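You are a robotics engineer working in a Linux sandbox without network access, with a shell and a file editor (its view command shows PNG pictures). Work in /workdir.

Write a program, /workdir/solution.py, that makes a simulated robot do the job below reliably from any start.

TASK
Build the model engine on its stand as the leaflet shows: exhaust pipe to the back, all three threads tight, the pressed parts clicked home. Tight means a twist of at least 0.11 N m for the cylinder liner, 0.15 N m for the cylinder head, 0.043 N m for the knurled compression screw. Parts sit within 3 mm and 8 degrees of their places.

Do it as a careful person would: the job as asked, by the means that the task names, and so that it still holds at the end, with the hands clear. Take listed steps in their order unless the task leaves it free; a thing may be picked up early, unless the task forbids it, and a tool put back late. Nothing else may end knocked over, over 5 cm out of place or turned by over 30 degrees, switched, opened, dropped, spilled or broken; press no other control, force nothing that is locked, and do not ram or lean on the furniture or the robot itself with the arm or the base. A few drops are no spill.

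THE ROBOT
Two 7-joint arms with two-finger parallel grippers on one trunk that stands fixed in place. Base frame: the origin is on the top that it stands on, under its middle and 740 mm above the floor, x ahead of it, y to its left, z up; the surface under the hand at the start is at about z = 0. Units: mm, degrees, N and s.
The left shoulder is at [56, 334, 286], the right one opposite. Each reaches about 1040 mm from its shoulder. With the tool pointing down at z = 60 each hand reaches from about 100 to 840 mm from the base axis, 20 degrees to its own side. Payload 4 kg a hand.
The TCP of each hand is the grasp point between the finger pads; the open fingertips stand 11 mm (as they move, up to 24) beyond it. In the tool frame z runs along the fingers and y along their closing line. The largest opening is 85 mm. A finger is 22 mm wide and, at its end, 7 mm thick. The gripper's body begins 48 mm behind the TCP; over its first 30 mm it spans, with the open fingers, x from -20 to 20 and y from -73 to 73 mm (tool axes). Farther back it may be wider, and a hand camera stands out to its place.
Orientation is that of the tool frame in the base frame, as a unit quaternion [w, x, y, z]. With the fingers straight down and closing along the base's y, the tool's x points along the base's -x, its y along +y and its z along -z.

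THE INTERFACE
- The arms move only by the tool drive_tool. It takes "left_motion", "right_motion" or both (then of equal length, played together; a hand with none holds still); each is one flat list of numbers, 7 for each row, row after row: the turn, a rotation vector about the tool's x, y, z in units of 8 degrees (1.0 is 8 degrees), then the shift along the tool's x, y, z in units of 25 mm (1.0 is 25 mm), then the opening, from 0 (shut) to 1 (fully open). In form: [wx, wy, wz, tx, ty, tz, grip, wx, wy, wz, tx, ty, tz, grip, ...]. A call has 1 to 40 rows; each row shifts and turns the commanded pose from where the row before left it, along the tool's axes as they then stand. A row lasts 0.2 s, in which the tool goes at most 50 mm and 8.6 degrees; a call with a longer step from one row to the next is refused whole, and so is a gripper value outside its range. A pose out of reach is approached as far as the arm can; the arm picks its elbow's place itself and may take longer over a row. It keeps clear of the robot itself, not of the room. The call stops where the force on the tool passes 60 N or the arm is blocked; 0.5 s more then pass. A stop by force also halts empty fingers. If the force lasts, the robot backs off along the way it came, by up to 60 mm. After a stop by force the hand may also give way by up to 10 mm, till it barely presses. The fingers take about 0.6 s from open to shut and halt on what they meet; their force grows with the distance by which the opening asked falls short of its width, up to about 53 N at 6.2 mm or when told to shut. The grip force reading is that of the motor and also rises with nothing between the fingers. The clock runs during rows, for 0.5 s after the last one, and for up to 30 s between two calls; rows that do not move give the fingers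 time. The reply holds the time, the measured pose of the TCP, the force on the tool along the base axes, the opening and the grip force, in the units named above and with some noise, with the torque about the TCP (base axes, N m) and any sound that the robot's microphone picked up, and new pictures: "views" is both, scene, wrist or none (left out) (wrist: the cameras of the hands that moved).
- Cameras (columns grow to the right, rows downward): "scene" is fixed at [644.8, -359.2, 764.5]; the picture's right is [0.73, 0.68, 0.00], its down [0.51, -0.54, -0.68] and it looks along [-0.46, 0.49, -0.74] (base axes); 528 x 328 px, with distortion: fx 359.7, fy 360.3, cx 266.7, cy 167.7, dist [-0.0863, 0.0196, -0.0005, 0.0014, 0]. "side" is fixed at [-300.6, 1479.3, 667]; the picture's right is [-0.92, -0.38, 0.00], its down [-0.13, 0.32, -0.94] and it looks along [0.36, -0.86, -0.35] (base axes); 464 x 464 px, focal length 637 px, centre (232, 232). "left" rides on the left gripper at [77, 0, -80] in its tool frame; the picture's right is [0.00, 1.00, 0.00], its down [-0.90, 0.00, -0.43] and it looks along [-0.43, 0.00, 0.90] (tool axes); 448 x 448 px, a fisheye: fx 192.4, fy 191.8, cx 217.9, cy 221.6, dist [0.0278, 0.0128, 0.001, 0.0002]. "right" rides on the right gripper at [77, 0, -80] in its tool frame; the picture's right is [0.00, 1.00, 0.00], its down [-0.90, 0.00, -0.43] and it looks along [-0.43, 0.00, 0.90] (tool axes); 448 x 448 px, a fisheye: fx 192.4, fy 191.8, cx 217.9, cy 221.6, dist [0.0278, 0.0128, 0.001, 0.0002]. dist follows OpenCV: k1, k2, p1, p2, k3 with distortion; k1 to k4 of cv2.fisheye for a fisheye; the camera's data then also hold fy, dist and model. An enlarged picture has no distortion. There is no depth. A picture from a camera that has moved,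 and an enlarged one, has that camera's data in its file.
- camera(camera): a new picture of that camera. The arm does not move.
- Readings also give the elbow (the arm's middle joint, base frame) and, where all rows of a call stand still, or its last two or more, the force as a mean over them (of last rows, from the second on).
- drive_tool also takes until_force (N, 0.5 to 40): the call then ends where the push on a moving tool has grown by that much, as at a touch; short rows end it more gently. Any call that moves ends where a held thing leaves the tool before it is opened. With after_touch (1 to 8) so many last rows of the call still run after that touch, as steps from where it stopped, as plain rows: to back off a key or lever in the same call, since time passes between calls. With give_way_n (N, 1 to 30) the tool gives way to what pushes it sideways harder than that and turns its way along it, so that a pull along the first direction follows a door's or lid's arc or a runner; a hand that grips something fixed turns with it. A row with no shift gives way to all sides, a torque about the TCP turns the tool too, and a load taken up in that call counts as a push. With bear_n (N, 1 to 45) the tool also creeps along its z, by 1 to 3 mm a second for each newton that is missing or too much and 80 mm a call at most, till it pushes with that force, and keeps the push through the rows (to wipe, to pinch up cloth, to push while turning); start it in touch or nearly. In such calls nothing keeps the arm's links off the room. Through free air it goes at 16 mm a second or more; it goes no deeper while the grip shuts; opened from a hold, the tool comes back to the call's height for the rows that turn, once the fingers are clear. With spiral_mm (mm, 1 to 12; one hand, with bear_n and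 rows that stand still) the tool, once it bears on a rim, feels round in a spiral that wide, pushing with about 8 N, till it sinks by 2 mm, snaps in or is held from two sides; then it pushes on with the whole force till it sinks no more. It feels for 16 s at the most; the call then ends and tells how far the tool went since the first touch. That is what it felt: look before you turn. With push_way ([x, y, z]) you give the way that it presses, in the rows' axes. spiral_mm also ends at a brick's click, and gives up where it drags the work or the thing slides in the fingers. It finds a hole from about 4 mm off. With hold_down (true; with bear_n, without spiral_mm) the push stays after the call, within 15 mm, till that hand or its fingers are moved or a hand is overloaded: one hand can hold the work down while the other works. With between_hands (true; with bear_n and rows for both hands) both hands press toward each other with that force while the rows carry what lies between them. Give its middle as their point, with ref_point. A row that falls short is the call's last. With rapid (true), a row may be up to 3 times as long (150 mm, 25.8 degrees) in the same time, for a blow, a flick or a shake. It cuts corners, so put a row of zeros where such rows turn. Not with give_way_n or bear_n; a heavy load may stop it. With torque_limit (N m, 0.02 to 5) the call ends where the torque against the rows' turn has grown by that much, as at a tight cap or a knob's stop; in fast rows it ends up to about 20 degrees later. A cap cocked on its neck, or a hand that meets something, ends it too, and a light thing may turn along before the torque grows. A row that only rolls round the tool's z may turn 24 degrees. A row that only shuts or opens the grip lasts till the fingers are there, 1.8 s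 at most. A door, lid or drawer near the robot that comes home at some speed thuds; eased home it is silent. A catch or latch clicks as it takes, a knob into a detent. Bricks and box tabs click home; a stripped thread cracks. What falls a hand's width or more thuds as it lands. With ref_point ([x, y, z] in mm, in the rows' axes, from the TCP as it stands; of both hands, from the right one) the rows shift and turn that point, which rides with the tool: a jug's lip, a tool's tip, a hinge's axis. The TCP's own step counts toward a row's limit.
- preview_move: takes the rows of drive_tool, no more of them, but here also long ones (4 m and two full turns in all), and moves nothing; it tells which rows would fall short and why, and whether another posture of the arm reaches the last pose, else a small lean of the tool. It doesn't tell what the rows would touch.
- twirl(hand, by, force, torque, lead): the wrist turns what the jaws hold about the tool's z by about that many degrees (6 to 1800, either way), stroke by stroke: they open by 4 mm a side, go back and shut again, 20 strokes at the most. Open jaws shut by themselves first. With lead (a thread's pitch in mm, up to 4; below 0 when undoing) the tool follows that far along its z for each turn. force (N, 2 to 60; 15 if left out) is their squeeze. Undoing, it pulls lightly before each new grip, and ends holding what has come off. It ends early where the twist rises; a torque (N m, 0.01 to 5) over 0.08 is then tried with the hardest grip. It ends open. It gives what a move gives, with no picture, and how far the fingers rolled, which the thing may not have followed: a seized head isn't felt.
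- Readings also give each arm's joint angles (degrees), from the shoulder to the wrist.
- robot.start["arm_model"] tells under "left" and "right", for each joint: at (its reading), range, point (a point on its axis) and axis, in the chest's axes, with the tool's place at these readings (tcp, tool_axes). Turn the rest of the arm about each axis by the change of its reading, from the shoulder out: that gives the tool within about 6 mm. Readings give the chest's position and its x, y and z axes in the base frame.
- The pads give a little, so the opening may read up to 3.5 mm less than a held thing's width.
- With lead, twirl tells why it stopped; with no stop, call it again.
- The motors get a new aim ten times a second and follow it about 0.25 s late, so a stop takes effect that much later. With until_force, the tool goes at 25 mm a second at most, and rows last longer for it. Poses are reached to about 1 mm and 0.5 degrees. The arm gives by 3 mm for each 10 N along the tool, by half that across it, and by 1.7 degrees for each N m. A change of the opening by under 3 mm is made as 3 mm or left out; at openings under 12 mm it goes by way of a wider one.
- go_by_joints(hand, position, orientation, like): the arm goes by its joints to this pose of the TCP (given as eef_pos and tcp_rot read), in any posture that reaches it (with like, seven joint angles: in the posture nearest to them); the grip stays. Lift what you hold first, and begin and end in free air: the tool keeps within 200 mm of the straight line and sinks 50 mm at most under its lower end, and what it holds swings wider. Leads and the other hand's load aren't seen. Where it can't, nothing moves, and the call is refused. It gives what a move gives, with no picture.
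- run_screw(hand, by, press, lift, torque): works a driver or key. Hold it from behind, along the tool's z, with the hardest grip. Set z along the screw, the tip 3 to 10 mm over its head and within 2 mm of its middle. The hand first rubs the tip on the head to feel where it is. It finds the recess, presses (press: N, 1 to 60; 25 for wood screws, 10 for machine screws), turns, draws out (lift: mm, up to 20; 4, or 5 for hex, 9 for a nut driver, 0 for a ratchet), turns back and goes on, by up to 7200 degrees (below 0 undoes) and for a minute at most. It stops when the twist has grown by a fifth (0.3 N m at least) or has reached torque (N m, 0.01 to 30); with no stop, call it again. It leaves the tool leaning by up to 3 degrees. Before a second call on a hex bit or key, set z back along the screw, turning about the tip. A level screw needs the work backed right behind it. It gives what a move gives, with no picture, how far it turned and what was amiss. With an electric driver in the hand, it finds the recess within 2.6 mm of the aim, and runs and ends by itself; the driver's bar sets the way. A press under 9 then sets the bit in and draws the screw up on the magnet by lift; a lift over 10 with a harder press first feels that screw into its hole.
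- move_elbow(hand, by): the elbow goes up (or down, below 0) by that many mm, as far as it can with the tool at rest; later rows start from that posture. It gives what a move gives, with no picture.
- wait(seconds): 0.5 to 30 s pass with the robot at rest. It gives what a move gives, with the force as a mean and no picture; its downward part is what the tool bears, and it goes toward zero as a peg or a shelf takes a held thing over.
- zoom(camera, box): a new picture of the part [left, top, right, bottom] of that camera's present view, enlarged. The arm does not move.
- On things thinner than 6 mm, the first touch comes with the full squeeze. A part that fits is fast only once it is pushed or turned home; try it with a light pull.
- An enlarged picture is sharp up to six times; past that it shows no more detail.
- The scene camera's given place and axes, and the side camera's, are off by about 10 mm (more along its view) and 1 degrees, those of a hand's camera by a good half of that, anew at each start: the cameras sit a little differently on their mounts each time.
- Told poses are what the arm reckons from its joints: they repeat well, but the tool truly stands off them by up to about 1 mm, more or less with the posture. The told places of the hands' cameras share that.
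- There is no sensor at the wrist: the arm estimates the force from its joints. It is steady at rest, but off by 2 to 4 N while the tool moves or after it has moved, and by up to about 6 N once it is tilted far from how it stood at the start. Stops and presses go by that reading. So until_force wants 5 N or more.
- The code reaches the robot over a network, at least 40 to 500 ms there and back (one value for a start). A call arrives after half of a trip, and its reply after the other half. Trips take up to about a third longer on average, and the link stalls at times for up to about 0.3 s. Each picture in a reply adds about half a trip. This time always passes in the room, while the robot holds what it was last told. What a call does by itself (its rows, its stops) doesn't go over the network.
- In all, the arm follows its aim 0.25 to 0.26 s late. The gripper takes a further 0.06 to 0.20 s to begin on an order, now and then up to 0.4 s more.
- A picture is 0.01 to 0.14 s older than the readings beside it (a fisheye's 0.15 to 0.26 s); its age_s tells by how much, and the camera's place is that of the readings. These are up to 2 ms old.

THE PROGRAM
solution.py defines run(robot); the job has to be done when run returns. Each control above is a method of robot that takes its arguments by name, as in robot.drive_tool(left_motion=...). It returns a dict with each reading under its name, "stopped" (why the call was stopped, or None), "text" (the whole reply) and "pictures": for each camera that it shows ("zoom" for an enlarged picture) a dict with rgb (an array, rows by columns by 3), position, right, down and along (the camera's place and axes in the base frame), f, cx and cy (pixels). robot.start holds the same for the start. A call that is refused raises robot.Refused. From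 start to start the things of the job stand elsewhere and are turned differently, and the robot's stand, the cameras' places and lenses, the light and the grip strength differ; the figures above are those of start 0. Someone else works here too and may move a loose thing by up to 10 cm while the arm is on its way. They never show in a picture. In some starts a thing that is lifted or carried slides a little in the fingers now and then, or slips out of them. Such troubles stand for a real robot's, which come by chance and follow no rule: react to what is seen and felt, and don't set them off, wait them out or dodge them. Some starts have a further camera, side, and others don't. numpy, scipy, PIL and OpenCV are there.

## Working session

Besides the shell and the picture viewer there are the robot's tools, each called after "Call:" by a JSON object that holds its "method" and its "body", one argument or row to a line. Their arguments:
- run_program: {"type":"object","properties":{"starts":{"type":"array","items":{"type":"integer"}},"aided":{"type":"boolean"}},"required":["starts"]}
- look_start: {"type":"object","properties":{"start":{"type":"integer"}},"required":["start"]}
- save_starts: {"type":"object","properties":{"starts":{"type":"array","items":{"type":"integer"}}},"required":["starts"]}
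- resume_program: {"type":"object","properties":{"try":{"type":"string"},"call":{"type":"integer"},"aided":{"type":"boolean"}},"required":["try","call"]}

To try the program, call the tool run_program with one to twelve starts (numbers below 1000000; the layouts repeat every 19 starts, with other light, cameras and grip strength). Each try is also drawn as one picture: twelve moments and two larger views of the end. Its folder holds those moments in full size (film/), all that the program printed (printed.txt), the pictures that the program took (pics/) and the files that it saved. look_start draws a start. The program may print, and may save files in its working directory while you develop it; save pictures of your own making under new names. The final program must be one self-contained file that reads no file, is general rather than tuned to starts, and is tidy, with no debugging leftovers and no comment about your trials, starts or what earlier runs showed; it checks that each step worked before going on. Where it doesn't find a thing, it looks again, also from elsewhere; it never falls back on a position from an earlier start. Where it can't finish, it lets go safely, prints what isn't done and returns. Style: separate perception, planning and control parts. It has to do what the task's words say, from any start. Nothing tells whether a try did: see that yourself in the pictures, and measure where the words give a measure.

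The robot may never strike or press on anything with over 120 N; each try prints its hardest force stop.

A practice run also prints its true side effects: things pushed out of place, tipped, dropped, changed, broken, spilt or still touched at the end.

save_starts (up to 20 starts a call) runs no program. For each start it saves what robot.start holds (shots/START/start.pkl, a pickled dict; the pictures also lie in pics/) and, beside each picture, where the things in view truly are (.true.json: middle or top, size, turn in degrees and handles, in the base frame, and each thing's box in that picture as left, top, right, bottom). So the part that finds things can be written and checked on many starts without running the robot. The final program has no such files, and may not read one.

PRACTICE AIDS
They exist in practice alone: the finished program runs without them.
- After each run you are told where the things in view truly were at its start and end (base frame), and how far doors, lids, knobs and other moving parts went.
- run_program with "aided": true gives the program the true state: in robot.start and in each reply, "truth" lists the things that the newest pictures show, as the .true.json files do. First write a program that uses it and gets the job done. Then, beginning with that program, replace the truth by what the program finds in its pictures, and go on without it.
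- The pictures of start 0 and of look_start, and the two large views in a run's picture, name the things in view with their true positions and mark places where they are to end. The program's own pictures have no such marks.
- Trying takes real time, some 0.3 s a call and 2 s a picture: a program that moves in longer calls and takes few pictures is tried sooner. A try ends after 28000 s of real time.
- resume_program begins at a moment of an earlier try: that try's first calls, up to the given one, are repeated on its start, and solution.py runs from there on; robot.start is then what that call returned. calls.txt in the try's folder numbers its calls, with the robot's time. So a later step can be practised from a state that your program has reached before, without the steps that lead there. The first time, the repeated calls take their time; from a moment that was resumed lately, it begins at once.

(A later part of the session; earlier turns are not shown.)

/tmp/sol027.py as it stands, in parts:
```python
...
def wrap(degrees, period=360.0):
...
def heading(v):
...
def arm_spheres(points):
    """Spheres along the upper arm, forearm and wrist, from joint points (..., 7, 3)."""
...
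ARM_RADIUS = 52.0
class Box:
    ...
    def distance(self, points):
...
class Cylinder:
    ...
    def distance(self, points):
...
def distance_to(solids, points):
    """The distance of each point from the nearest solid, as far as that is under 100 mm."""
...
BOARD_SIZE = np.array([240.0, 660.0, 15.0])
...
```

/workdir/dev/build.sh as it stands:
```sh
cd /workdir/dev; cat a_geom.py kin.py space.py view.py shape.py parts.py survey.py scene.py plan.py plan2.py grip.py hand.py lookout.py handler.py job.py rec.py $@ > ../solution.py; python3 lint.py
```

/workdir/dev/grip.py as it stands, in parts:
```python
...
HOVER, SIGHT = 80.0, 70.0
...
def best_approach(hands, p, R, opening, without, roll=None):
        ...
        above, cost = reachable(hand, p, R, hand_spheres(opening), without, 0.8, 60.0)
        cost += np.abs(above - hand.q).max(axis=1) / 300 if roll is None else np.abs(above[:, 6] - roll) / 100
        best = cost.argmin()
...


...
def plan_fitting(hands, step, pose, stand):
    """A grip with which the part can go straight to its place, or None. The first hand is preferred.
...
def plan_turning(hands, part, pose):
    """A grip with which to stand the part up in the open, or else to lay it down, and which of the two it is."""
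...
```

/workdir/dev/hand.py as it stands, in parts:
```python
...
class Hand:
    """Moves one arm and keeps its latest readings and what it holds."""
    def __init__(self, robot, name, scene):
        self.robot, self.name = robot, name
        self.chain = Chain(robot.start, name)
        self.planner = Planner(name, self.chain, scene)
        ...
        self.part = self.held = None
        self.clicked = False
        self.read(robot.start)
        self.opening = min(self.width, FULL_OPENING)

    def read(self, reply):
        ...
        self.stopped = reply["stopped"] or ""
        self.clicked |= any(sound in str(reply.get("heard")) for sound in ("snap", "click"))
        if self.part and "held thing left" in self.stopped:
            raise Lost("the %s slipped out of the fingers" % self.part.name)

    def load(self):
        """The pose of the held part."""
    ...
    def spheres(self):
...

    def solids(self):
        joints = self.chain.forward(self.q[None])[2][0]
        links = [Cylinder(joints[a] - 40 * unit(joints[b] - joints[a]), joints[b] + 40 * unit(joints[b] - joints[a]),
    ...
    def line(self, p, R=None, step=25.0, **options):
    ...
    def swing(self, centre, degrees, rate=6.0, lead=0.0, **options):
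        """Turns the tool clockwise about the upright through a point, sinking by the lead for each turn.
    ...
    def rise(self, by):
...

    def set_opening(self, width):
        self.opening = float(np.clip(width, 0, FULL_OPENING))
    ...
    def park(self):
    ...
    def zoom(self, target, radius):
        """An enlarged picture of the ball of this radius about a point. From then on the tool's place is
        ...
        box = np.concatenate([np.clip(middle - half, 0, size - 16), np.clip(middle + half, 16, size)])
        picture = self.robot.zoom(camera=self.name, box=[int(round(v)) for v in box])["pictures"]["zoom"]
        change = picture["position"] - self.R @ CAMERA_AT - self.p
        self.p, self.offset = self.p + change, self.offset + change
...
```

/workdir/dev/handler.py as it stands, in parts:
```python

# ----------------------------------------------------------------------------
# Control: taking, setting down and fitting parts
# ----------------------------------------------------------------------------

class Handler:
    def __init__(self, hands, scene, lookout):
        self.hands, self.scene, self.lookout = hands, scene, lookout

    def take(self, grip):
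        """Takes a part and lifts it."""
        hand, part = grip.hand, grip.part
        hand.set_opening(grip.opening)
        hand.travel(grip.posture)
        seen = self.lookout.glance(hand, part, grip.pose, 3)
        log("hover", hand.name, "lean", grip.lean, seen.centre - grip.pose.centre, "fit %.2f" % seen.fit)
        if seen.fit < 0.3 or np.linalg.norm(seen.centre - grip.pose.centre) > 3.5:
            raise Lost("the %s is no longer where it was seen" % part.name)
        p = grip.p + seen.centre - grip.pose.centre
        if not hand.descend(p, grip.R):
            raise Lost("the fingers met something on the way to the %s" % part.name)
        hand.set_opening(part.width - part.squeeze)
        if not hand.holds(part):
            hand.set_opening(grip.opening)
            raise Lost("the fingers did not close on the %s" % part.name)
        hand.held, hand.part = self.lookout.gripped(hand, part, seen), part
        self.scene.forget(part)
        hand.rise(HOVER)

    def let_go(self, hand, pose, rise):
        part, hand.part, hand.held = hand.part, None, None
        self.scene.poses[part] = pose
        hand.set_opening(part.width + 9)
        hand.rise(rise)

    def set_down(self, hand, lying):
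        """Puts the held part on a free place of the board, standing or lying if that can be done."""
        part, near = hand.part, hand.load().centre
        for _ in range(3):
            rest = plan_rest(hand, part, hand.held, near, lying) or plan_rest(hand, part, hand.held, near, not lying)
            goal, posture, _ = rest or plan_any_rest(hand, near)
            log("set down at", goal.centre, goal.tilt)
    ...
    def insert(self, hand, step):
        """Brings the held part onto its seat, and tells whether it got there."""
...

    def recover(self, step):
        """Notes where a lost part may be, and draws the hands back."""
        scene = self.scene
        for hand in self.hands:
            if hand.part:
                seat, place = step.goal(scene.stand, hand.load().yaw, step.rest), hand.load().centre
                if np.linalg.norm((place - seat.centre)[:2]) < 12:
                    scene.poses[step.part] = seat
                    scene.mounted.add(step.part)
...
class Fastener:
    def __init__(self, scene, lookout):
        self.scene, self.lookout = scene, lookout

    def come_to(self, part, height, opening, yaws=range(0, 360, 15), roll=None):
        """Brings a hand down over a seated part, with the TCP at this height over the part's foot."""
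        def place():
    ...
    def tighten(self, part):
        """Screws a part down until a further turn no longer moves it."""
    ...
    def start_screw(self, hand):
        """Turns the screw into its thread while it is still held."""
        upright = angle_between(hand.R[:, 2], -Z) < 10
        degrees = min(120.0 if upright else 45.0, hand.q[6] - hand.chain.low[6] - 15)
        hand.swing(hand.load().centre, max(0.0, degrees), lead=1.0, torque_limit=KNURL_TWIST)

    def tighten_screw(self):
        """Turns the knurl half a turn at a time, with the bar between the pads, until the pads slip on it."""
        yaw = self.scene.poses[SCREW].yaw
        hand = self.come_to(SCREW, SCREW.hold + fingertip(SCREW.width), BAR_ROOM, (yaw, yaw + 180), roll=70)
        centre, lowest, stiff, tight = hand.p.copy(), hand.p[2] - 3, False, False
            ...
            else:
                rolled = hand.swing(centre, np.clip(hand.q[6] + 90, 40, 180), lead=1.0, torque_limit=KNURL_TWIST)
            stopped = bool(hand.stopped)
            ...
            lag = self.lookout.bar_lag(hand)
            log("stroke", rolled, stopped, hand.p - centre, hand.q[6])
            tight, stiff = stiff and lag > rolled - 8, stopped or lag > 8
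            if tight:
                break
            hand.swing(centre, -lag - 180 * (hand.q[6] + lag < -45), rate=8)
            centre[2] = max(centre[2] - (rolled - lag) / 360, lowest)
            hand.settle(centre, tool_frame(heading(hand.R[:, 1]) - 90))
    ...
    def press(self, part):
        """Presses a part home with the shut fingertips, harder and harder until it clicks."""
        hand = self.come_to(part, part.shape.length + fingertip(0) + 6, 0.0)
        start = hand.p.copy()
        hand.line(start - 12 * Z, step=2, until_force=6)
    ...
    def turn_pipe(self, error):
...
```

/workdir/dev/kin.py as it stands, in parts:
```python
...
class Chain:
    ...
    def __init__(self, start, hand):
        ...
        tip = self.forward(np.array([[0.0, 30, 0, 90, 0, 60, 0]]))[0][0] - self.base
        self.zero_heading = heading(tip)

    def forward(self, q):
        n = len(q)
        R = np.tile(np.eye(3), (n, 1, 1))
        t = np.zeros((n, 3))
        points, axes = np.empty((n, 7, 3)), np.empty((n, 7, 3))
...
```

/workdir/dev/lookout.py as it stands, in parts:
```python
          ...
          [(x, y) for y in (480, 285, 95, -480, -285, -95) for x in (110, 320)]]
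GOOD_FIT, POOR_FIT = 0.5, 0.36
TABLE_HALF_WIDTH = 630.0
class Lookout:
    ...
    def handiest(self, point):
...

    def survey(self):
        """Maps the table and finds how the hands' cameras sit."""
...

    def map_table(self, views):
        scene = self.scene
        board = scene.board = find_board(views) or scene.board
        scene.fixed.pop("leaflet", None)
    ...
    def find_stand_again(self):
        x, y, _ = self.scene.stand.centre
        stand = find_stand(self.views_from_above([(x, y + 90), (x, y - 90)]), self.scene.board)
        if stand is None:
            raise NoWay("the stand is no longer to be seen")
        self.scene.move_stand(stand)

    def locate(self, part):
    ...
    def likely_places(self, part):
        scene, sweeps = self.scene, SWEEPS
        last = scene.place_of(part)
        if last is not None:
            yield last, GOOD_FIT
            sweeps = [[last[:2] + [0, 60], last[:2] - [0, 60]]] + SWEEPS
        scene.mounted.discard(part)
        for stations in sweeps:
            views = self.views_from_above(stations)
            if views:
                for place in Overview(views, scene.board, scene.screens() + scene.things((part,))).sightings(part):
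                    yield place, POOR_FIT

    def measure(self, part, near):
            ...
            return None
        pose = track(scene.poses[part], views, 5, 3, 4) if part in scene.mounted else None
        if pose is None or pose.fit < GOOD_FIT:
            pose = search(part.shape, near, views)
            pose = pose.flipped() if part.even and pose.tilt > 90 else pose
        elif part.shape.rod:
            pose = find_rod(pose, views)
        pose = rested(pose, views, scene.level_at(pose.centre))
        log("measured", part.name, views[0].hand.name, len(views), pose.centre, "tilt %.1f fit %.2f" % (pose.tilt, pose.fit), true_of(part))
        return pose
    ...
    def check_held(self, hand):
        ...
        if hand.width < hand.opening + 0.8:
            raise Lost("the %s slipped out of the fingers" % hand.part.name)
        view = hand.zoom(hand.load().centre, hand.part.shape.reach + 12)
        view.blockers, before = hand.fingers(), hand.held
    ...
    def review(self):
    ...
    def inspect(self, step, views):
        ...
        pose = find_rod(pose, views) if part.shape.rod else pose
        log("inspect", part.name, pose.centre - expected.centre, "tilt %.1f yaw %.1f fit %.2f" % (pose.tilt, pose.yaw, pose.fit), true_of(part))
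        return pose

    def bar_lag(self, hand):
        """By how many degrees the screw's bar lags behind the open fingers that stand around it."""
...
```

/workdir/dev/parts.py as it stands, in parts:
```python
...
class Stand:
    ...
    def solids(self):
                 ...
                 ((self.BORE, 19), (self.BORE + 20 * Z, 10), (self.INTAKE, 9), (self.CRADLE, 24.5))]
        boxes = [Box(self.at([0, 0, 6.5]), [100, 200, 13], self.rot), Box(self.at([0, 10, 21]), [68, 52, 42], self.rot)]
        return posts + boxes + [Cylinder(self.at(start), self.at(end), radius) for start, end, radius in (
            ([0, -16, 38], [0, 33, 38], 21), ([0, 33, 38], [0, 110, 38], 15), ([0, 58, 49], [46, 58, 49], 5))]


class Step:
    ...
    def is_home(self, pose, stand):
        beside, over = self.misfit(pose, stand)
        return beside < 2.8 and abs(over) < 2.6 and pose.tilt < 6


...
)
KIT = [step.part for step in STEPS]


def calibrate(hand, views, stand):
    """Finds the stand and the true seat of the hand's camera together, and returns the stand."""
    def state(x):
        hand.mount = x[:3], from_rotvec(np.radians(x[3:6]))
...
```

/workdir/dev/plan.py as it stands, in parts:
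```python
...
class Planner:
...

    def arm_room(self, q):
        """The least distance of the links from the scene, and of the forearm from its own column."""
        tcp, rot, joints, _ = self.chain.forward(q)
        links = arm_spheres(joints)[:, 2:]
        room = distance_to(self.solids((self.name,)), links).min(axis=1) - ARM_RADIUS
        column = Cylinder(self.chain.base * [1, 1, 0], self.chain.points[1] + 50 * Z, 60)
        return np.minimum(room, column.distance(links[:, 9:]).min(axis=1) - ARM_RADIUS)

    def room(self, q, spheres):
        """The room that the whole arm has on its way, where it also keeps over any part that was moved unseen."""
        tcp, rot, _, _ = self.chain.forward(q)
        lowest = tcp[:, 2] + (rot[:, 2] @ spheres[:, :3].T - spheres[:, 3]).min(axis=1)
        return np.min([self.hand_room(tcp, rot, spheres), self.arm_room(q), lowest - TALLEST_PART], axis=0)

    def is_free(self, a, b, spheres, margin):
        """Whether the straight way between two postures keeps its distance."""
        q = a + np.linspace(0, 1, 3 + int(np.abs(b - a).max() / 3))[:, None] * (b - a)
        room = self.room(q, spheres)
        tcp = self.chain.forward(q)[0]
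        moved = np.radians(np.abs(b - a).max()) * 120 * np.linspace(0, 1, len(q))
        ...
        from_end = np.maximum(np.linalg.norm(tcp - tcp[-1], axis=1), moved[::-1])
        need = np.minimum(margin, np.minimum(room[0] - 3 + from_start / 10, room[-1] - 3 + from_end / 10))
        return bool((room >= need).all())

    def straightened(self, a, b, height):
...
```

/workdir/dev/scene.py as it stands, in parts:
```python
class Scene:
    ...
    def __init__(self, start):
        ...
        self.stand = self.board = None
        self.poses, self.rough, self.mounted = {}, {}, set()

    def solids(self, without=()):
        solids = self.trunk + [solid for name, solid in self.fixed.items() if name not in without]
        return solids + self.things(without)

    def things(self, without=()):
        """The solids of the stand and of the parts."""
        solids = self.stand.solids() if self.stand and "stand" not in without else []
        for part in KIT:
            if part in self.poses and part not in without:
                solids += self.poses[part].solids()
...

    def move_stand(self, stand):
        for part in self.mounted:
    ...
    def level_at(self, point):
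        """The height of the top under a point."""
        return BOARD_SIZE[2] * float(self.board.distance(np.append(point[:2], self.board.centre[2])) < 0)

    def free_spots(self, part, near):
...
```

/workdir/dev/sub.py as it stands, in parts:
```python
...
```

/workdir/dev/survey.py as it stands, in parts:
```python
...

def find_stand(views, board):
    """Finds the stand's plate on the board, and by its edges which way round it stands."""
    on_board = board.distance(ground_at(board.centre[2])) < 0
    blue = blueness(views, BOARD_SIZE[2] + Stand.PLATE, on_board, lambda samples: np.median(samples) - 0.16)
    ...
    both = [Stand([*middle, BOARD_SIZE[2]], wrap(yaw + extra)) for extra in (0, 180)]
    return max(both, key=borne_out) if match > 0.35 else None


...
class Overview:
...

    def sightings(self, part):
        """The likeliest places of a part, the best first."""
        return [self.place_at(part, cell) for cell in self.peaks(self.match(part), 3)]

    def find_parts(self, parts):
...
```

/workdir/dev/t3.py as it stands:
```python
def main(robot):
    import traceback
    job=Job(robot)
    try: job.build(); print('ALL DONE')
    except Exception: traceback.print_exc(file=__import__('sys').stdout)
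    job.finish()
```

```bash
cd /workdir/dev; cp -r /workdir/dev /workdir/dev_bak_028; cat > /tmp/e1.py <<'E'
import sys; sys.path.insert(0,'/workdir/dev')
from sub import sub
# 1. signed roll
sub('kin.py','''        self.zero_heading = heading(tip)
''','''        self.zero_heading = heading(tip)

    def roll(self, q):
        """How far the last joint is turned the way that a screw tightens."""
        return q[..., 6] * np.sign(self.axes[6] @ self.rot[:, 2])
''')
sub('grip.py','''np.abs(above[:, 6] - roll) / 100''','''np.abs(hand.chain.roll(above) - roll) / 100''')
sub('hand.py','''    def load(self):''','''    def lose(self):
        part, pose = self.part, self.load()
        self.part = self.held = None
        self.scene.note_fall(part, pose)
        raise Lost("the %s slipped out of the fingers" % part.name)

    @property
    def roll(self):
        return float(self.chain.roll(self.q))

    def load(self):''')
sub('hand.py','''        self.robot, self.name = robot, name
''','''        self.robot, self.name, self.scene = robot, name, scene
''')
sub('hand.py','''        self.clicked = False
''','')
sub('hand.py','''        self.clicked |= any(sound in str(reply.get("heard")) for sound in ("snap", "click"))
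        if self.part and "held thing left" in self.stopped:
            raise Lost("the %s slipped out of the fingers" % self.part.name)
''','''        self.scene.listen(reply)
        if self.part and "held thing left" in self.stopped:
            self.lose()
''')
sub('hand.py','''        picture = self.robot.zoom(camera=self.name, box=[int(round(v)) for v in box])["pictures"]["zoom"]
''','''        reply = self.robot.zoom(camera=self.name, box=[int(round(v)) for v in box])
        self.scene.listen(reply)
        picture = reply["pictures"]["zoom"]
''')
sub('hand.py','''    def set_opening(self, width):''','''    def back_off(self):
        """Draws the hand up if it is close to something."""
        if not self.parked and self.planner.room(self.q[None], self.spheres())[0] < 10:
            self.rise(HOVER)

    def set_opening(self, width):''')
sub('handler.py','''        degrees = min(120.0 if upright else 45.0, hand.q[6] - hand.chain.low[6] - 15)
''','''        degrees = min(120.0 if upright else 45.0, 150 - hand.roll)
''')
sub('handler.py','''(yaw, yaw + 180), roll=70)''','''(yaw, yaw + 180), roll=-70)''')
sub('handler.py','''np.clip(hand.q[6] + 90, 40, 180)''','''np.clip(90 - hand.roll, 40, 180)''')
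sub('handler.py','''            if tight:
                break
            hand.swing(centre, -lag - 180 * (hand.q[6] + lag < -45), rate=8)
''','''            if tight or (rolled < 12 and not stopped):
                break
            hand.swing(centre, -lag - 180 * (hand.roll - lag > 45), rate=8)
''')
sub('handler.py','''            tight, stiff = stiff and lag > rolled - 8, stopped or lag > 8
''','''            tight, stiff = stiff and rolled > 12 and lag > rolled - 8, stopped or lag > 8
''')
sub('handler.py','''hand.p - centre, hand.q[6])''','''hand.p - centre, hand.name, hand.roll)''')
# 2. rooms
sub('plan.py','''    def arm_room(self, q):
        """The least distance of the links from the scene, and of the forearm from its own column."""
        tcp, rot, joints, _ = self.chain.forward(q)
        links = arm_spheres(joints)[:, 2:]
        room = distance_to(self.solids((self.name,)), links).min(axis=1) - ARM_RADIUS
        column = Cylinder(self.chain.base * [1, 1, 0], self.chain.points[1] + 50 * Z, 60)
        return np.minimum(room, column.distance(links[:, 9:]).min(axis=1) - ARM_RADIUS)

    def room(self, q, spheres):
        """The room that the whole arm has on its way, where it also keeps over any part that was moved unseen."""
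        tcp, rot, _, _ = self.chain.forward(q)
        lowest = tcp[:, 2] + (rot[:, 2] @ spheres[:, :3].T - spheres[:, 3]).min(axis=1)
        return np.min([self.hand_room(tcp, rot, spheres), self.arm_room(q), lowest - TALLEST_PART], axis=0)

    def is_free(self, a, b, spheres, margin):
        """Whether the straight way between two postures keeps its distance."""
        q = a + np.linspace(0, 1, 3 + int(np.abs(b - a).max() / 3))[:, None] * (b - a)
        room = self.room(q, spheres)
''','''    def link_rooms(self, q):
        """The least distance of the links from the scene, and that of the forearm from its own column."""
        links = arm_spheres(self.chain.forward(q)[2])[:, 2:]
        column = Cylinder(self.chain.base * [1, 1, 0], self.chain.points[1] + 50 * Z, 60)
        return [distance_to(self.solids((self.name,)), links).min(axis=1) - ARM_RADIUS,
                column.distance(links[:, 9:]).min(axis=1) - ARM_RADIUS]

    def arm_room(self, q):
        return np.minimum(*self.link_rooms(q))

    def rooms(self, q, spheres):
        """The room of the hand, of the links, and over any part that was moved unseen, for each posture."""
        tcp, rot, _, _ = self.chain.forward(q)
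        lowest = tcp[:, 2] + (rot[:, 2] @ spheres[:, :3].T - spheres[:, 3]).min(axis=1)
        return np.array([self.hand_room(tcp, rot, spheres), *self.link_rooms(q), lowest - TALLEST_PART])

    def room(self, q, spheres):
        return self.rooms(q, spheres).min(axis=0)

    def is_free(self, a, b, spheres, margin):
        """Whether the straight way between two postures keeps its distance, or gains it where an end lacks it."""
        q = a + np.linspace(0, 1, 3 + int(np.abs(b - a).max() / 3))[:, None] * (b - a)
        rooms = self.rooms(q, spheres)
''')
sub('plan.py','''        need = np.minimum(margin, np.minimum(room[0] - 3 + from_start / 10, room[-1] - 3 + from_end / 10))
        return bool((room >= need).all())
''','''        need = np.minimum(rooms[:, :1] + from_start / 10, rooms[:, -1:] + from_end / 10) - 3
        return bool((rooms >= np.minimum(margin, need)).all())
''')
# scene
sub('scene.py','''        self.poses, self.rough, self.mounted = {}, {}, set()
''','''        self.poses, self.rough, self.mounted = {}, {}, set()
        self.clicks = 0

    def listen(self, reply):
        """Counts the fits that were heard to click home, less those that came loose."""
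        heard = str(reply.get("heard"))
        self.clicks += heard.count("snap") + heard.count("click") - heard.count("pop")
''')
sub('scene.py','''    def move_stand(self, stand):''','''    def note_fall(self, part, pose):
        """A part that left the hand is to be sought on its seat if it was over that, or else right below."""
        step = STEPS[KIT.index(part)]
        if step.misfit(pose, self.stand)[0] < 12:
            self.poses[part] = step.goal(self.stand, pose.yaw, step.rest)
            self.mounted.add(part)
        else:
            self.rough[part] = np.append(pose.centre[:2], self.level_at(pose.centre) + part.shape.radius)

    def move_stand(self, stand):''')
sub('scene.py','''        return BOARD_SIZE[2] * float(self.board.distance(np.append(point[:2], self.board.centre[2])) < 0)
''','''        tops = [box.centre[2] + box.half[2] for box in (self.board, self.stand.plate())
                if box.distance(np.append(point[:2], box.centre[2])) < 0]
        return max(tops, default=0.0)
''')
sub('scene.py','''        solids = self.stand.solids() if self.stand and "stand" not in without else []
''','''        solids = self.stand.solids() if self.stand and "stand" not in without else []
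        solids += [self.stand.plate()] if solids and "plate" not in without else []
''')
sub('parts.py','''    def solids(self):
        posts = [''','''    def plate(self):
        return Box(self.at(self.PLATE / 2 * Z), [*(self.SIZE + 3), self.PLATE], self.rot)

    def solids(self):
        """What stands on the plate."""
        posts = [''')
sub('parts.py','''        boxes = [Box(self.at([0, 0, 6.5]), [100, 200, 13], self.rot), Box(self.at([0, 10, 21]), [68, 52, 42], self.rot)]
        return posts + boxes + [Cylinder(self.at(start), self.at(end), radius) for start, end, radius in (
            ([0, -16, 38], [0, 33, 38], 21), ([0, 33, 38], [0, 110, 38], 15), ([0, 58, 49], [46, 58, 49], 5))]
''','''        shafts = [Cylinder(self.at(start), self.at(end), radius) for start, end, radius in (
            ([0, -16, 38], [0, 33, 38], 21), ([0, 33, 38], [0, 110, 38], 15), ([0, 58, 49], [46, 58, 49], 5))]
        return posts + shafts + [Box(self.at([0, 10, 21]), [68, 52, 42], self.rot)]
''')
E
python3 /tmp/e1.py; grep -n "stand.solids\|\.clicked\|stand\.solids" *.py | grep -v "^t_\|^m_\|work.py\|simple\|^t[0-2]"; grep -h "stroke" ../runs/02[78]*/trace.txt | grep -v "^\[4[3-9].\] stroke [01]\.\|^\[5..\] stroke [01]\." | awk '{print $3,$4}' | tr '\n' ';'
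```

```text
handler.py:181:            log("press", force, hand.p - start + 6 * Z, hand.clicked)
handler.py:182:            if hand.clicked:
handler.py:186:            log("last push", hand.p - start + 6 * Z, hand.clicked, hand.stopped)
handler.py:188:        return hand.clicked
job.py:30:            hand.clicked = False
lookout.py:70:        leaflet = Overview(views, board, scene.screens() + scene.stand.solids()).find_leaflet()
lookout.py:72:        overview = Overview(views, board, scene.screens() + scene.stand.solids())
scene.py:28:        solids = self.stand.solids() if self.stand and "stand" not in without else []
123.98 False;174.44 False;180.0 False;179.43 False;180.36 False;180.24 False;91.03 True;21.83 False;30.65 True;22.07 False;78.6 False;166.17 False;179.53 False;180.11 False;59.05 True;22.16 False;108.46 False;155.53 True;21.92 False;125.35 False;176.02 False;179.44 False;80.57 True;21.77 False;88.66 False;172.63 False;171.86 True;21.97 False;180.0 False;180.0 False;179.89 False;180.11 False;180.47 False;94.62 True;22.01 False;180.34 False;54.98 False;164.27 False;178.66 False;179.42 False;180.25 False;56.86 True;21.8 False;129.67 False;180.34 False;51.38 False;165.54 False;177.61 False;180.47 False;179.78 False;17.93 True;21.9 False;21.8 False;126.4 False;175.86 False;180.22 False;179.86 False;180.0 False;168.76 True;21.69 False;
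```

```bash
cd /workdir/dev; cat > /tmp/e2.py <<'E'
import sys; sys.path.insert(0,'/workdir/dev')
from sub import sub
sub('survey.py','''def find_stand(views, board):
    """Finds the stand's plate on the board, and by its edges which way round it stands."""
''','''def find_stand(views, board, former=None):
    """Finds the stand's plate on the board. Which way round it stands is told by its former pose, or by its edges."""
''')
sub('survey.py','''    return max(both, key=borne_out) if match > 0.35 else None
''','''    likeness = (lambda stand: stand.rot[:, 0] @ former.rot[:, 0]) if former else borne_out
    return max(both, key=likeness) if match > 0.35 else None
''')
sub('survey.py','''    def sightings(self, part):
        """The likeliest places of a part, the best first."""
        return [self.place_at(part, cell) for cell in self.peaks(self.match(part), 3)]
''','''    def sightings(self, part, within=None):
        """The likeliest places of a part, the best first: anywhere, or on a plate."""
        region = within.distance(ground_at(within.centre[2])) < 15 if within else 1
        return [self.place_at(part, cell) for cell in self.peaks(self.match(part) * region, 5 if within else 3)]
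''')
sub('lookout.py','''GOOD_FIT, POOR_FIT = 0.5, 0.36''','''GOOD_FIT, FAIR_FIT, POOR_FIT = 0.5, 0.4, 0.33''')
sub('lookout.py','''    def survey(self):''','''    def views_over(self, point):
        return self.views_from_above([point[:2] + [0, 70], point[:2] - [0, 70]])

    def survey(self):''')
sub('lookout.py','''    def map_table(self, views):
        scene = self.scene
''','''    def survey_again(self):
        self.review()
        self.map_table(self.views_from_above(SWEEPS[0]))

    def map_table(self, views):
        scene = self.scene
        loose = [part for part in KIT if part not in scene.mounted]
''')
sub('lookout.py','''        leaflet = Overview(views, board, scene.screens() + scene.stand.solids()).find_leaflet()
''','''        leaflet = Overview(views, board, scene.screens() + scene.things(loose)).find_leaflet()
''')
sub('lookout.py','''        overview = Overview(views, board, scene.screens() + scene.stand.solids())
        scene.rough = overview.find_parts(KIT)
''','''        overview = Overview(views, board, scene.screens() + scene.things(loose))
        scene.rough = overview.find_parts(loose)
        scene.poses = {part: pose for part, pose in scene.poses.items() if part not in scene.rough}
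''')
sub('lookout.py','''        x, y, _ = self.scene.stand.centre
        stand = find_stand(self.views_from_above([(x, y + 90), (x, y - 90)]), self.scene.board)
        if stand is None:
            raise NoWay("the stand is no longer to be seen")
        self.scene.move_stand(stand)
''','''        scene = self.scene
        stand = find_stand(self.views_over(scene.stand.centre), scene.board, scene.stand if scene.mounted else None)
        if stand is None:
            raise NoWay("the stand is no longer to be seen")
        scene.move_stand(stand)
''')
sub('lookout.py','''        scene, sweeps = self.scene, SWEEPS
        last = scene.place_of(part)
        if last is not None:
            yield last, GOOD_FIT
            sweeps = [[last[:2] + [0, 60], last[:2] - [0, 60]]] + SWEEPS
        scene.mounted.discard(part)
        for stations in sweeps:
            views = self.views_from_above(stations)
            if views:
                for place in Overview(views, scene.board, scene.screens() + scene.things((part,))).sightings(part):
                    yield place, POOR_FIT
''','''        """Places to seek a part at, each with the least fit that will do there."""
        scene = self.scene
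        if scene.place_of(part) is not None:
            yield scene.place_of(part), FAIR_FIT
            if part in scene.mounted:
                self.review()
                yield scene.place_of(part), POOR_FIT
                scene.mounted.discard(part)
            yield from self.sightings(part, self.views_over(scene.place_of(part)))
        yield from self.sightings(part, self.views_from_above(SWEEPS[0]))
        yield from self.sightings(part, self.views_over(scene.stand.centre), scene.stand.plate())
        yield from self.sightings(part, self.views_from_above(SWEEPS[1]))

    def sightings(self, part, views, plate=None):
        scene = self.scene
        screens = scene.screens() + scene.things((part, "plate") if plate else (part,))
        places = Overview(views, scene.board, screens).sightings(part, plate) if views else []
        return [(place + bool(plate) * Stand.PLATE * Z, POOR_FIT) for place in places]
''')
sub('lookout.py','''        pose = track(scene.poses[part], views, 5, 3, 4) if part in scene.mounted else None
        if pose is None or pose.fit < GOOD_FIT:
            pose = search(part.shape, near, views)
            pose = pose.flipped() if part.even and pose.tilt > 90 else pose
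        elif part.shape.rod:
            pose = find_rod(pose, views)
        pose = rested(pose, views, scene.level_at(pose.centre))
''','''        poses = [track(scene.poses[part], views, 5, 3, 4)] if part in scene.mounted else []
        poses = [find_rod(pose, views) if part.shape.rod else pose for pose in poses]
        if not any(pose.fit > GOOD_FIT for pose in poses):
            poses.append(search(part.shape, near, views))
        pose = best_of(poses)
        pose = rested(pose.flipped() if part.even and pose.tilt > 90 else pose, views, scene.level_at(pose.centre))
''')
sub('lookout.py','''            raise Lost("the %s slipped out of the fingers" % hand.part.name)
''','''            hand.lose()
''')
sub('lookout.py','''    def bar_lag(self, hand):''','''    def confirms(self, step, views):
        pose = self.inspect(step, views)
        return pose.fit > POOR_FIT and step.is_home(pose, self.scene.stand)

    def pipe_error(self):
        """By how many degrees the exhaust pipe points away from the back."""
        scene, step = self.scene, step_of(RING)
        yaw = self.inspect(step, self.review()).yaw
        scene.poses[RING] = step.goal(scene.stand, yaw)
        return wrap(yaw - scene.stand.yaw)

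    def bar_lag(self, hand):''')
sub('parts.py','''KIT = [step.part for step in STEPS]
''','''KIT = [step.part for step in STEPS]


def step_of(part):
    return STEPS[KIT.index(part)]
''')
sub('scene.py','''STEPS[KIT.index(part)]''','''step_of(part)''')
s=open('handler.py').read()
a=s.index('    def recover(self, step):'); b=s.index('\n\n# ----',a)
s=s[:a]+'''    def free_hands(self):
        """Draws the hands back from whatever they are close to, and empties them."""
        for hand in self.hands:
            hand.back_off()
            if hand.part:
                self.set_down(hand, False)

    def put_down_here(self, hand):
        """Lowers the held part until it rests on whatever is below."""
        hand.line(hand.p - hand.load().bottom() * Z, step=4, until_force=6)
        self.let_go(hand, hand.load(), HOVER)
'''+s[b:]
open('handler.py','w').write(s)
sub('handler.py','''        self.scene, self.lookout = scene, lookout

    def come_to''','''        self.scene, self.lookout = scene, lookout
        self.silent = []

    def come_to''')
sub('handler.py','''        """Presses a part home with the shut fingertips, harder and harder until it clicks."""
''','''        """Presses a part home with the shut fingertips, harder and harder until it clicks.
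        One that has borne the hardest push twice is left as it is."""
''')
sub('handler.py','''6 * Z, hand.clicked)
            if hand.clicked:''','''6 * Z, self.scene.clicks)
            if self.scene.clicks > 0:''')
sub('handler.py','''6 * Z, hand.clicked, hand.stopped)''','''6 * Z, self.scene.clicks, hand.stopped)''')
sub('handler.py','''        return hand.clicked
''','''        if self.scene.clicks <= 0:
            self.silent.append(part)
        return self.scene.clicks > 0 or self.silent.count(part) > 1

    def aim_pipe(self):
        """Sets the exhaust pipe to the back, which can be done until the head clamps its ring."""
        for _ in range(6):
            if abs(self.lookout.pipe_error()) < 4 or abs(error := self.lookout.pipe_error()) < 4:
                return True
            self.turn_pipe(error)
        return False
''')
open('job.py','w').write('''

# ----------------------------------------------------------------------------
# The job
# ----------------------------------------------------------------------------

ATTEMPTS, SURVEYS = 16, 3


class Job:
    def __init__(self, robot):
        self.scene = Scene(robot.start)
        self.hands = [Hand(robot, name, self.scene) for name in ("left", "right")]
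        for hand, other in zip(self.hands, self.hands[::-1]):
            hand.planner.other, hand.planner.other_solids = other, other.solids()
        self.lookout = Lookout(self.hands, self.scene)
        self.handler = Handler(self.hands, self.scene, self.lookout)
        self.fastener = Fastener(self.scene, self.lookout)
        self.done = []

    def build(self):
        self.prepare()
        self.assemble()

    def prepare(self):
        for hand in self.hands:
            hand.rise(max(0.0, 390 - hand.p[2]))
        for _ in range(SURVEYS):
            try:
                for hand in self.hands:
                    hand.back_off()
                    hand.park()
                return self.lookout.survey()
            except NoWay as trouble:
                print("Looking again: %s." % trouble)
        raise NoWay("the table could not be made out")

    def assemble(self):
        for step in STEPS[len(self.done):]:
            checkpoint(self, step.part.name.split()[-1])
            self.install(step)
            self.done.append(step)
        self.look_over()

    def install(self, step):
        """Works on a step until it is seen to be done. If troubles pile up, the whole table is looked at anew."""
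        self.scene.clicks, fast, troubles, surveys = 0, False, 0, 0
        for _ in range(ATTEMPTS):
            try:
                self.handler.free_hands()
                if troubles >= 3:
                    if surveys == SURVEYS:
                        break
                    troubles, surveys = 0, surveys + 1
                    self.lookout.survey_again()
                if fast or self.seat(step):
                    fast = self.fasten(step)
                    if fast and self.lookout.confirms(step, self.lookout.review()):
                        self.scene.poses[step.part] = step.goal(self.scene.stand, self.scene.poses[step.part].yaw)
                        return
                    fast = fast and step.fastening is not None
            except Exception as trouble:
                print("Looking again: %s." % trouble)
                log("LOST", repr(trouble), "" if isinstance(trouble, (Lost, NoWay)) else __import__("traceback").format_exc())
                fast, troubles = False, troubles + (1 if isinstance(trouble, Lost) else 3)
        raise NoWay("the %s would not go on" % step.part.name)

    def seat(self, step):
        """Brings a part a move nearer to its seat, and tells whether it is on it."""
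        part, scene = step.part, self.scene
        pose = self.lookout.locate(part)
        if not step.is_seated(pose, scene.stand):
            hands = self.lookout.handiest(pose.centre)
            grip, lying = plan_fitting(hands, step, pose, scene.stand), None
            if grip is None:
                grip, lying = plan_turning(hands, part, pose)
            self.handler.take(grip)
            if lying is not None or not self.handler.insert(grip.hand, step):
                self.handler.set_down(grip.hand, bool(lying))
                return False
            if part is SCREW:
                self.fastener.start_screw(grip.hand)
            self.handler.let_go(grip.hand, step.goal(scene.stand, grip.hand.load().yaw, step.rest), step.entry + 40)
        scene.mounted.add(part)
        return part not in (RING, HEAD) or self.fastener.aim_pipe()

    def fasten(self, step):
        if step.fastening == "thread":
            return self.fastener.tighten(step.part)
        if step.fastening == "knurl":
            return self.fastener.tighten_screw()
        return step.fastening is None or self.fastener.press(step.part)

    def look_over(self):
        """Takes a step off the list of those done if its part is no longer seen at its place."""
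        doubtful = [step for step in self.done if step.part not in (LINER, PISTON)]
        for _ in range(3):
            views = self.lookout.review() if doubtful else []
            doubtful = [step for step in doubtful if not self.lookout.confirms(step, views)]
        self.done = [step for step in self.done if step not in doubtful]

    def finish(self):
        """Leaves the hands empty and clear."""
        for attempt in range(4):
            try:
                for hand in self.hands:
                    if hand.part and attempt > 1:
                        self.handler.put_down_here(hand)
                self.handler.free_hands()
                for hand in self.hands:
                    hand.park()
                return
            except Exception as trouble:
                print("Clearing the hands: %s." % trouble)

    def report(self):
        left = [step.part.name for step in STEPS if step not in self.done]
        print("Not done: %s." % ", ".join(left) if left else "The engine is built.")
        for part in KIT:
            if self.fastener.silent.count(part) > 1:
                print("No click was heard from the %s." % part.name)
''')
open('t3.py','w').write('''def main(robot):
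    import traceback
    job=Job(robot)
    try: job.build()
    except Exception: traceback.print_exc(file=__import__('sys').stdout)
    job.finish(); job.report()
''')
E
python3 /tmp/e2.py && sh build.sh t3.py; python3 --version; grep -h "follow stand\|review" ../runs/02[5678]*/trace.txt ../runs/02[56]*/printed.txt 2>/dev/null | grep "follow stand" | awk '{print}' | sed 's/.*stand //' | tr '\n' ';' | cut -c1-1500
```

```text
unknown attrs ['Pickler', 'Unpickler', '__module__', 'drive_tool', 'format_exc', 'go_by_joints', 'print_exc', 'stdout']
unused ['restore', 'run', 'time'] ['persistent_id', 'persistent_load']
Python 3.13.15
[ 0.63 -0.35  0.  ] fit 0.44;[-3.02 -0.4   0.  ] fit 0.61;[-0.68 -0.24  0.  ] fit 0.64;[ 0.3  -0.64  0.  ] fit 0.47;[2.46 0.83 0.  ] fit 0.42;[-1.62 -0.64  0.  ] fit 0.67;[ 0.01 -0.25  0.  ] fit 0.40;[-0.45  0.14  0.  ] fit 0.44;[-0.9  -0.04  0.  ] fit 0.53;[ 0.4  -1.34  0.  ] fit 0.52;[ 0.3  -0.17  0.  ] fit 0.51;[-0.2  -0.54  0.  ] fit 0.73;[-0.45 -0.78  0.  ] fit 0.44;[0.36 0.37 0.  ] fit 0.48;[-1.01 -0.19  0.  ] fit 0.67;[1.57 2.09 0.  ] fit 0.52;[0.83 0.16 0.  ] fit 0.55;[1.22 0.9  0.  ] fit 0.45;[-1.49 -0.18  0.  ] fit 0.60;[ 0.41 -0.59  0.  ] fit 0.48;[-0.57  0.34  0.  ] fit 0.49;[ 0.11 -0.28  0.  ] fit 0.69;
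```

```bash
cd /workdir/dev; cat > /tmp/e3.py <<'E'
import sys; sys.path.insert(0,'/workdir/dev')
from sub import sub
sub('lookout.py','''        log("inspect", part.name,''','''        self.scene.poses[part] = step.goal(self.scene.stand, pose.yaw)
        log("inspect", part.name,''')
sub('lookout.py','''        scene, step = self.scene, step_of(RING)
        yaw = self.inspect(step, self.review()).yaw
        scene.poses[RING] = step.goal(scene.stand, yaw)
        return wrap(yaw - scene.stand.yaw)
''','''        return wrap(self.inspect(step_of(RING), self.review()).yaw - self.scene.stand.yaw)
''')
sub('job.py','''                        self.scene.poses[step.part] = step.goal(self.scene.stand, self.scene.poses[step.part].yaw)
''','')
sub('parts.py','''        return beside < 2.8 and abs(over) < 2.6 and pose.tilt < 6
''','''        aimed = self.part is not RING or abs(wrap(pose.yaw - stand.yaw)) < 8
        return beside < 2.8 and abs(over) < 2.6 and pose.tilt < 6 and aimed
''')
E
python3 /tmp/e3.py && sh build.sh t3.py; python3 - <<'E'
for l in (3,4,6,8,10,11,13,14,17,15,2):
    print(l, [s for s in range(133,175) if s%19==l])
E
```

```text
unknown attrs ['Pickler', 'Unpickler', '__module__', 'drive_tool', 'format_exc', 'go_by_joints', 'print_exc', 'stdout']
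unused ['restore', 'run', 'time'] ['persistent_id', 'persistent_load']
3 [136, 155, 174]
4 [137, 156]
6 [139, 158]
8 [141, 160]
10 [143, 162]
11 [144, 163]
13 [146, 165]
14 [147, 166]
17 [150, 169]
15 [148, 167]
2 [135, 154, 173]
```

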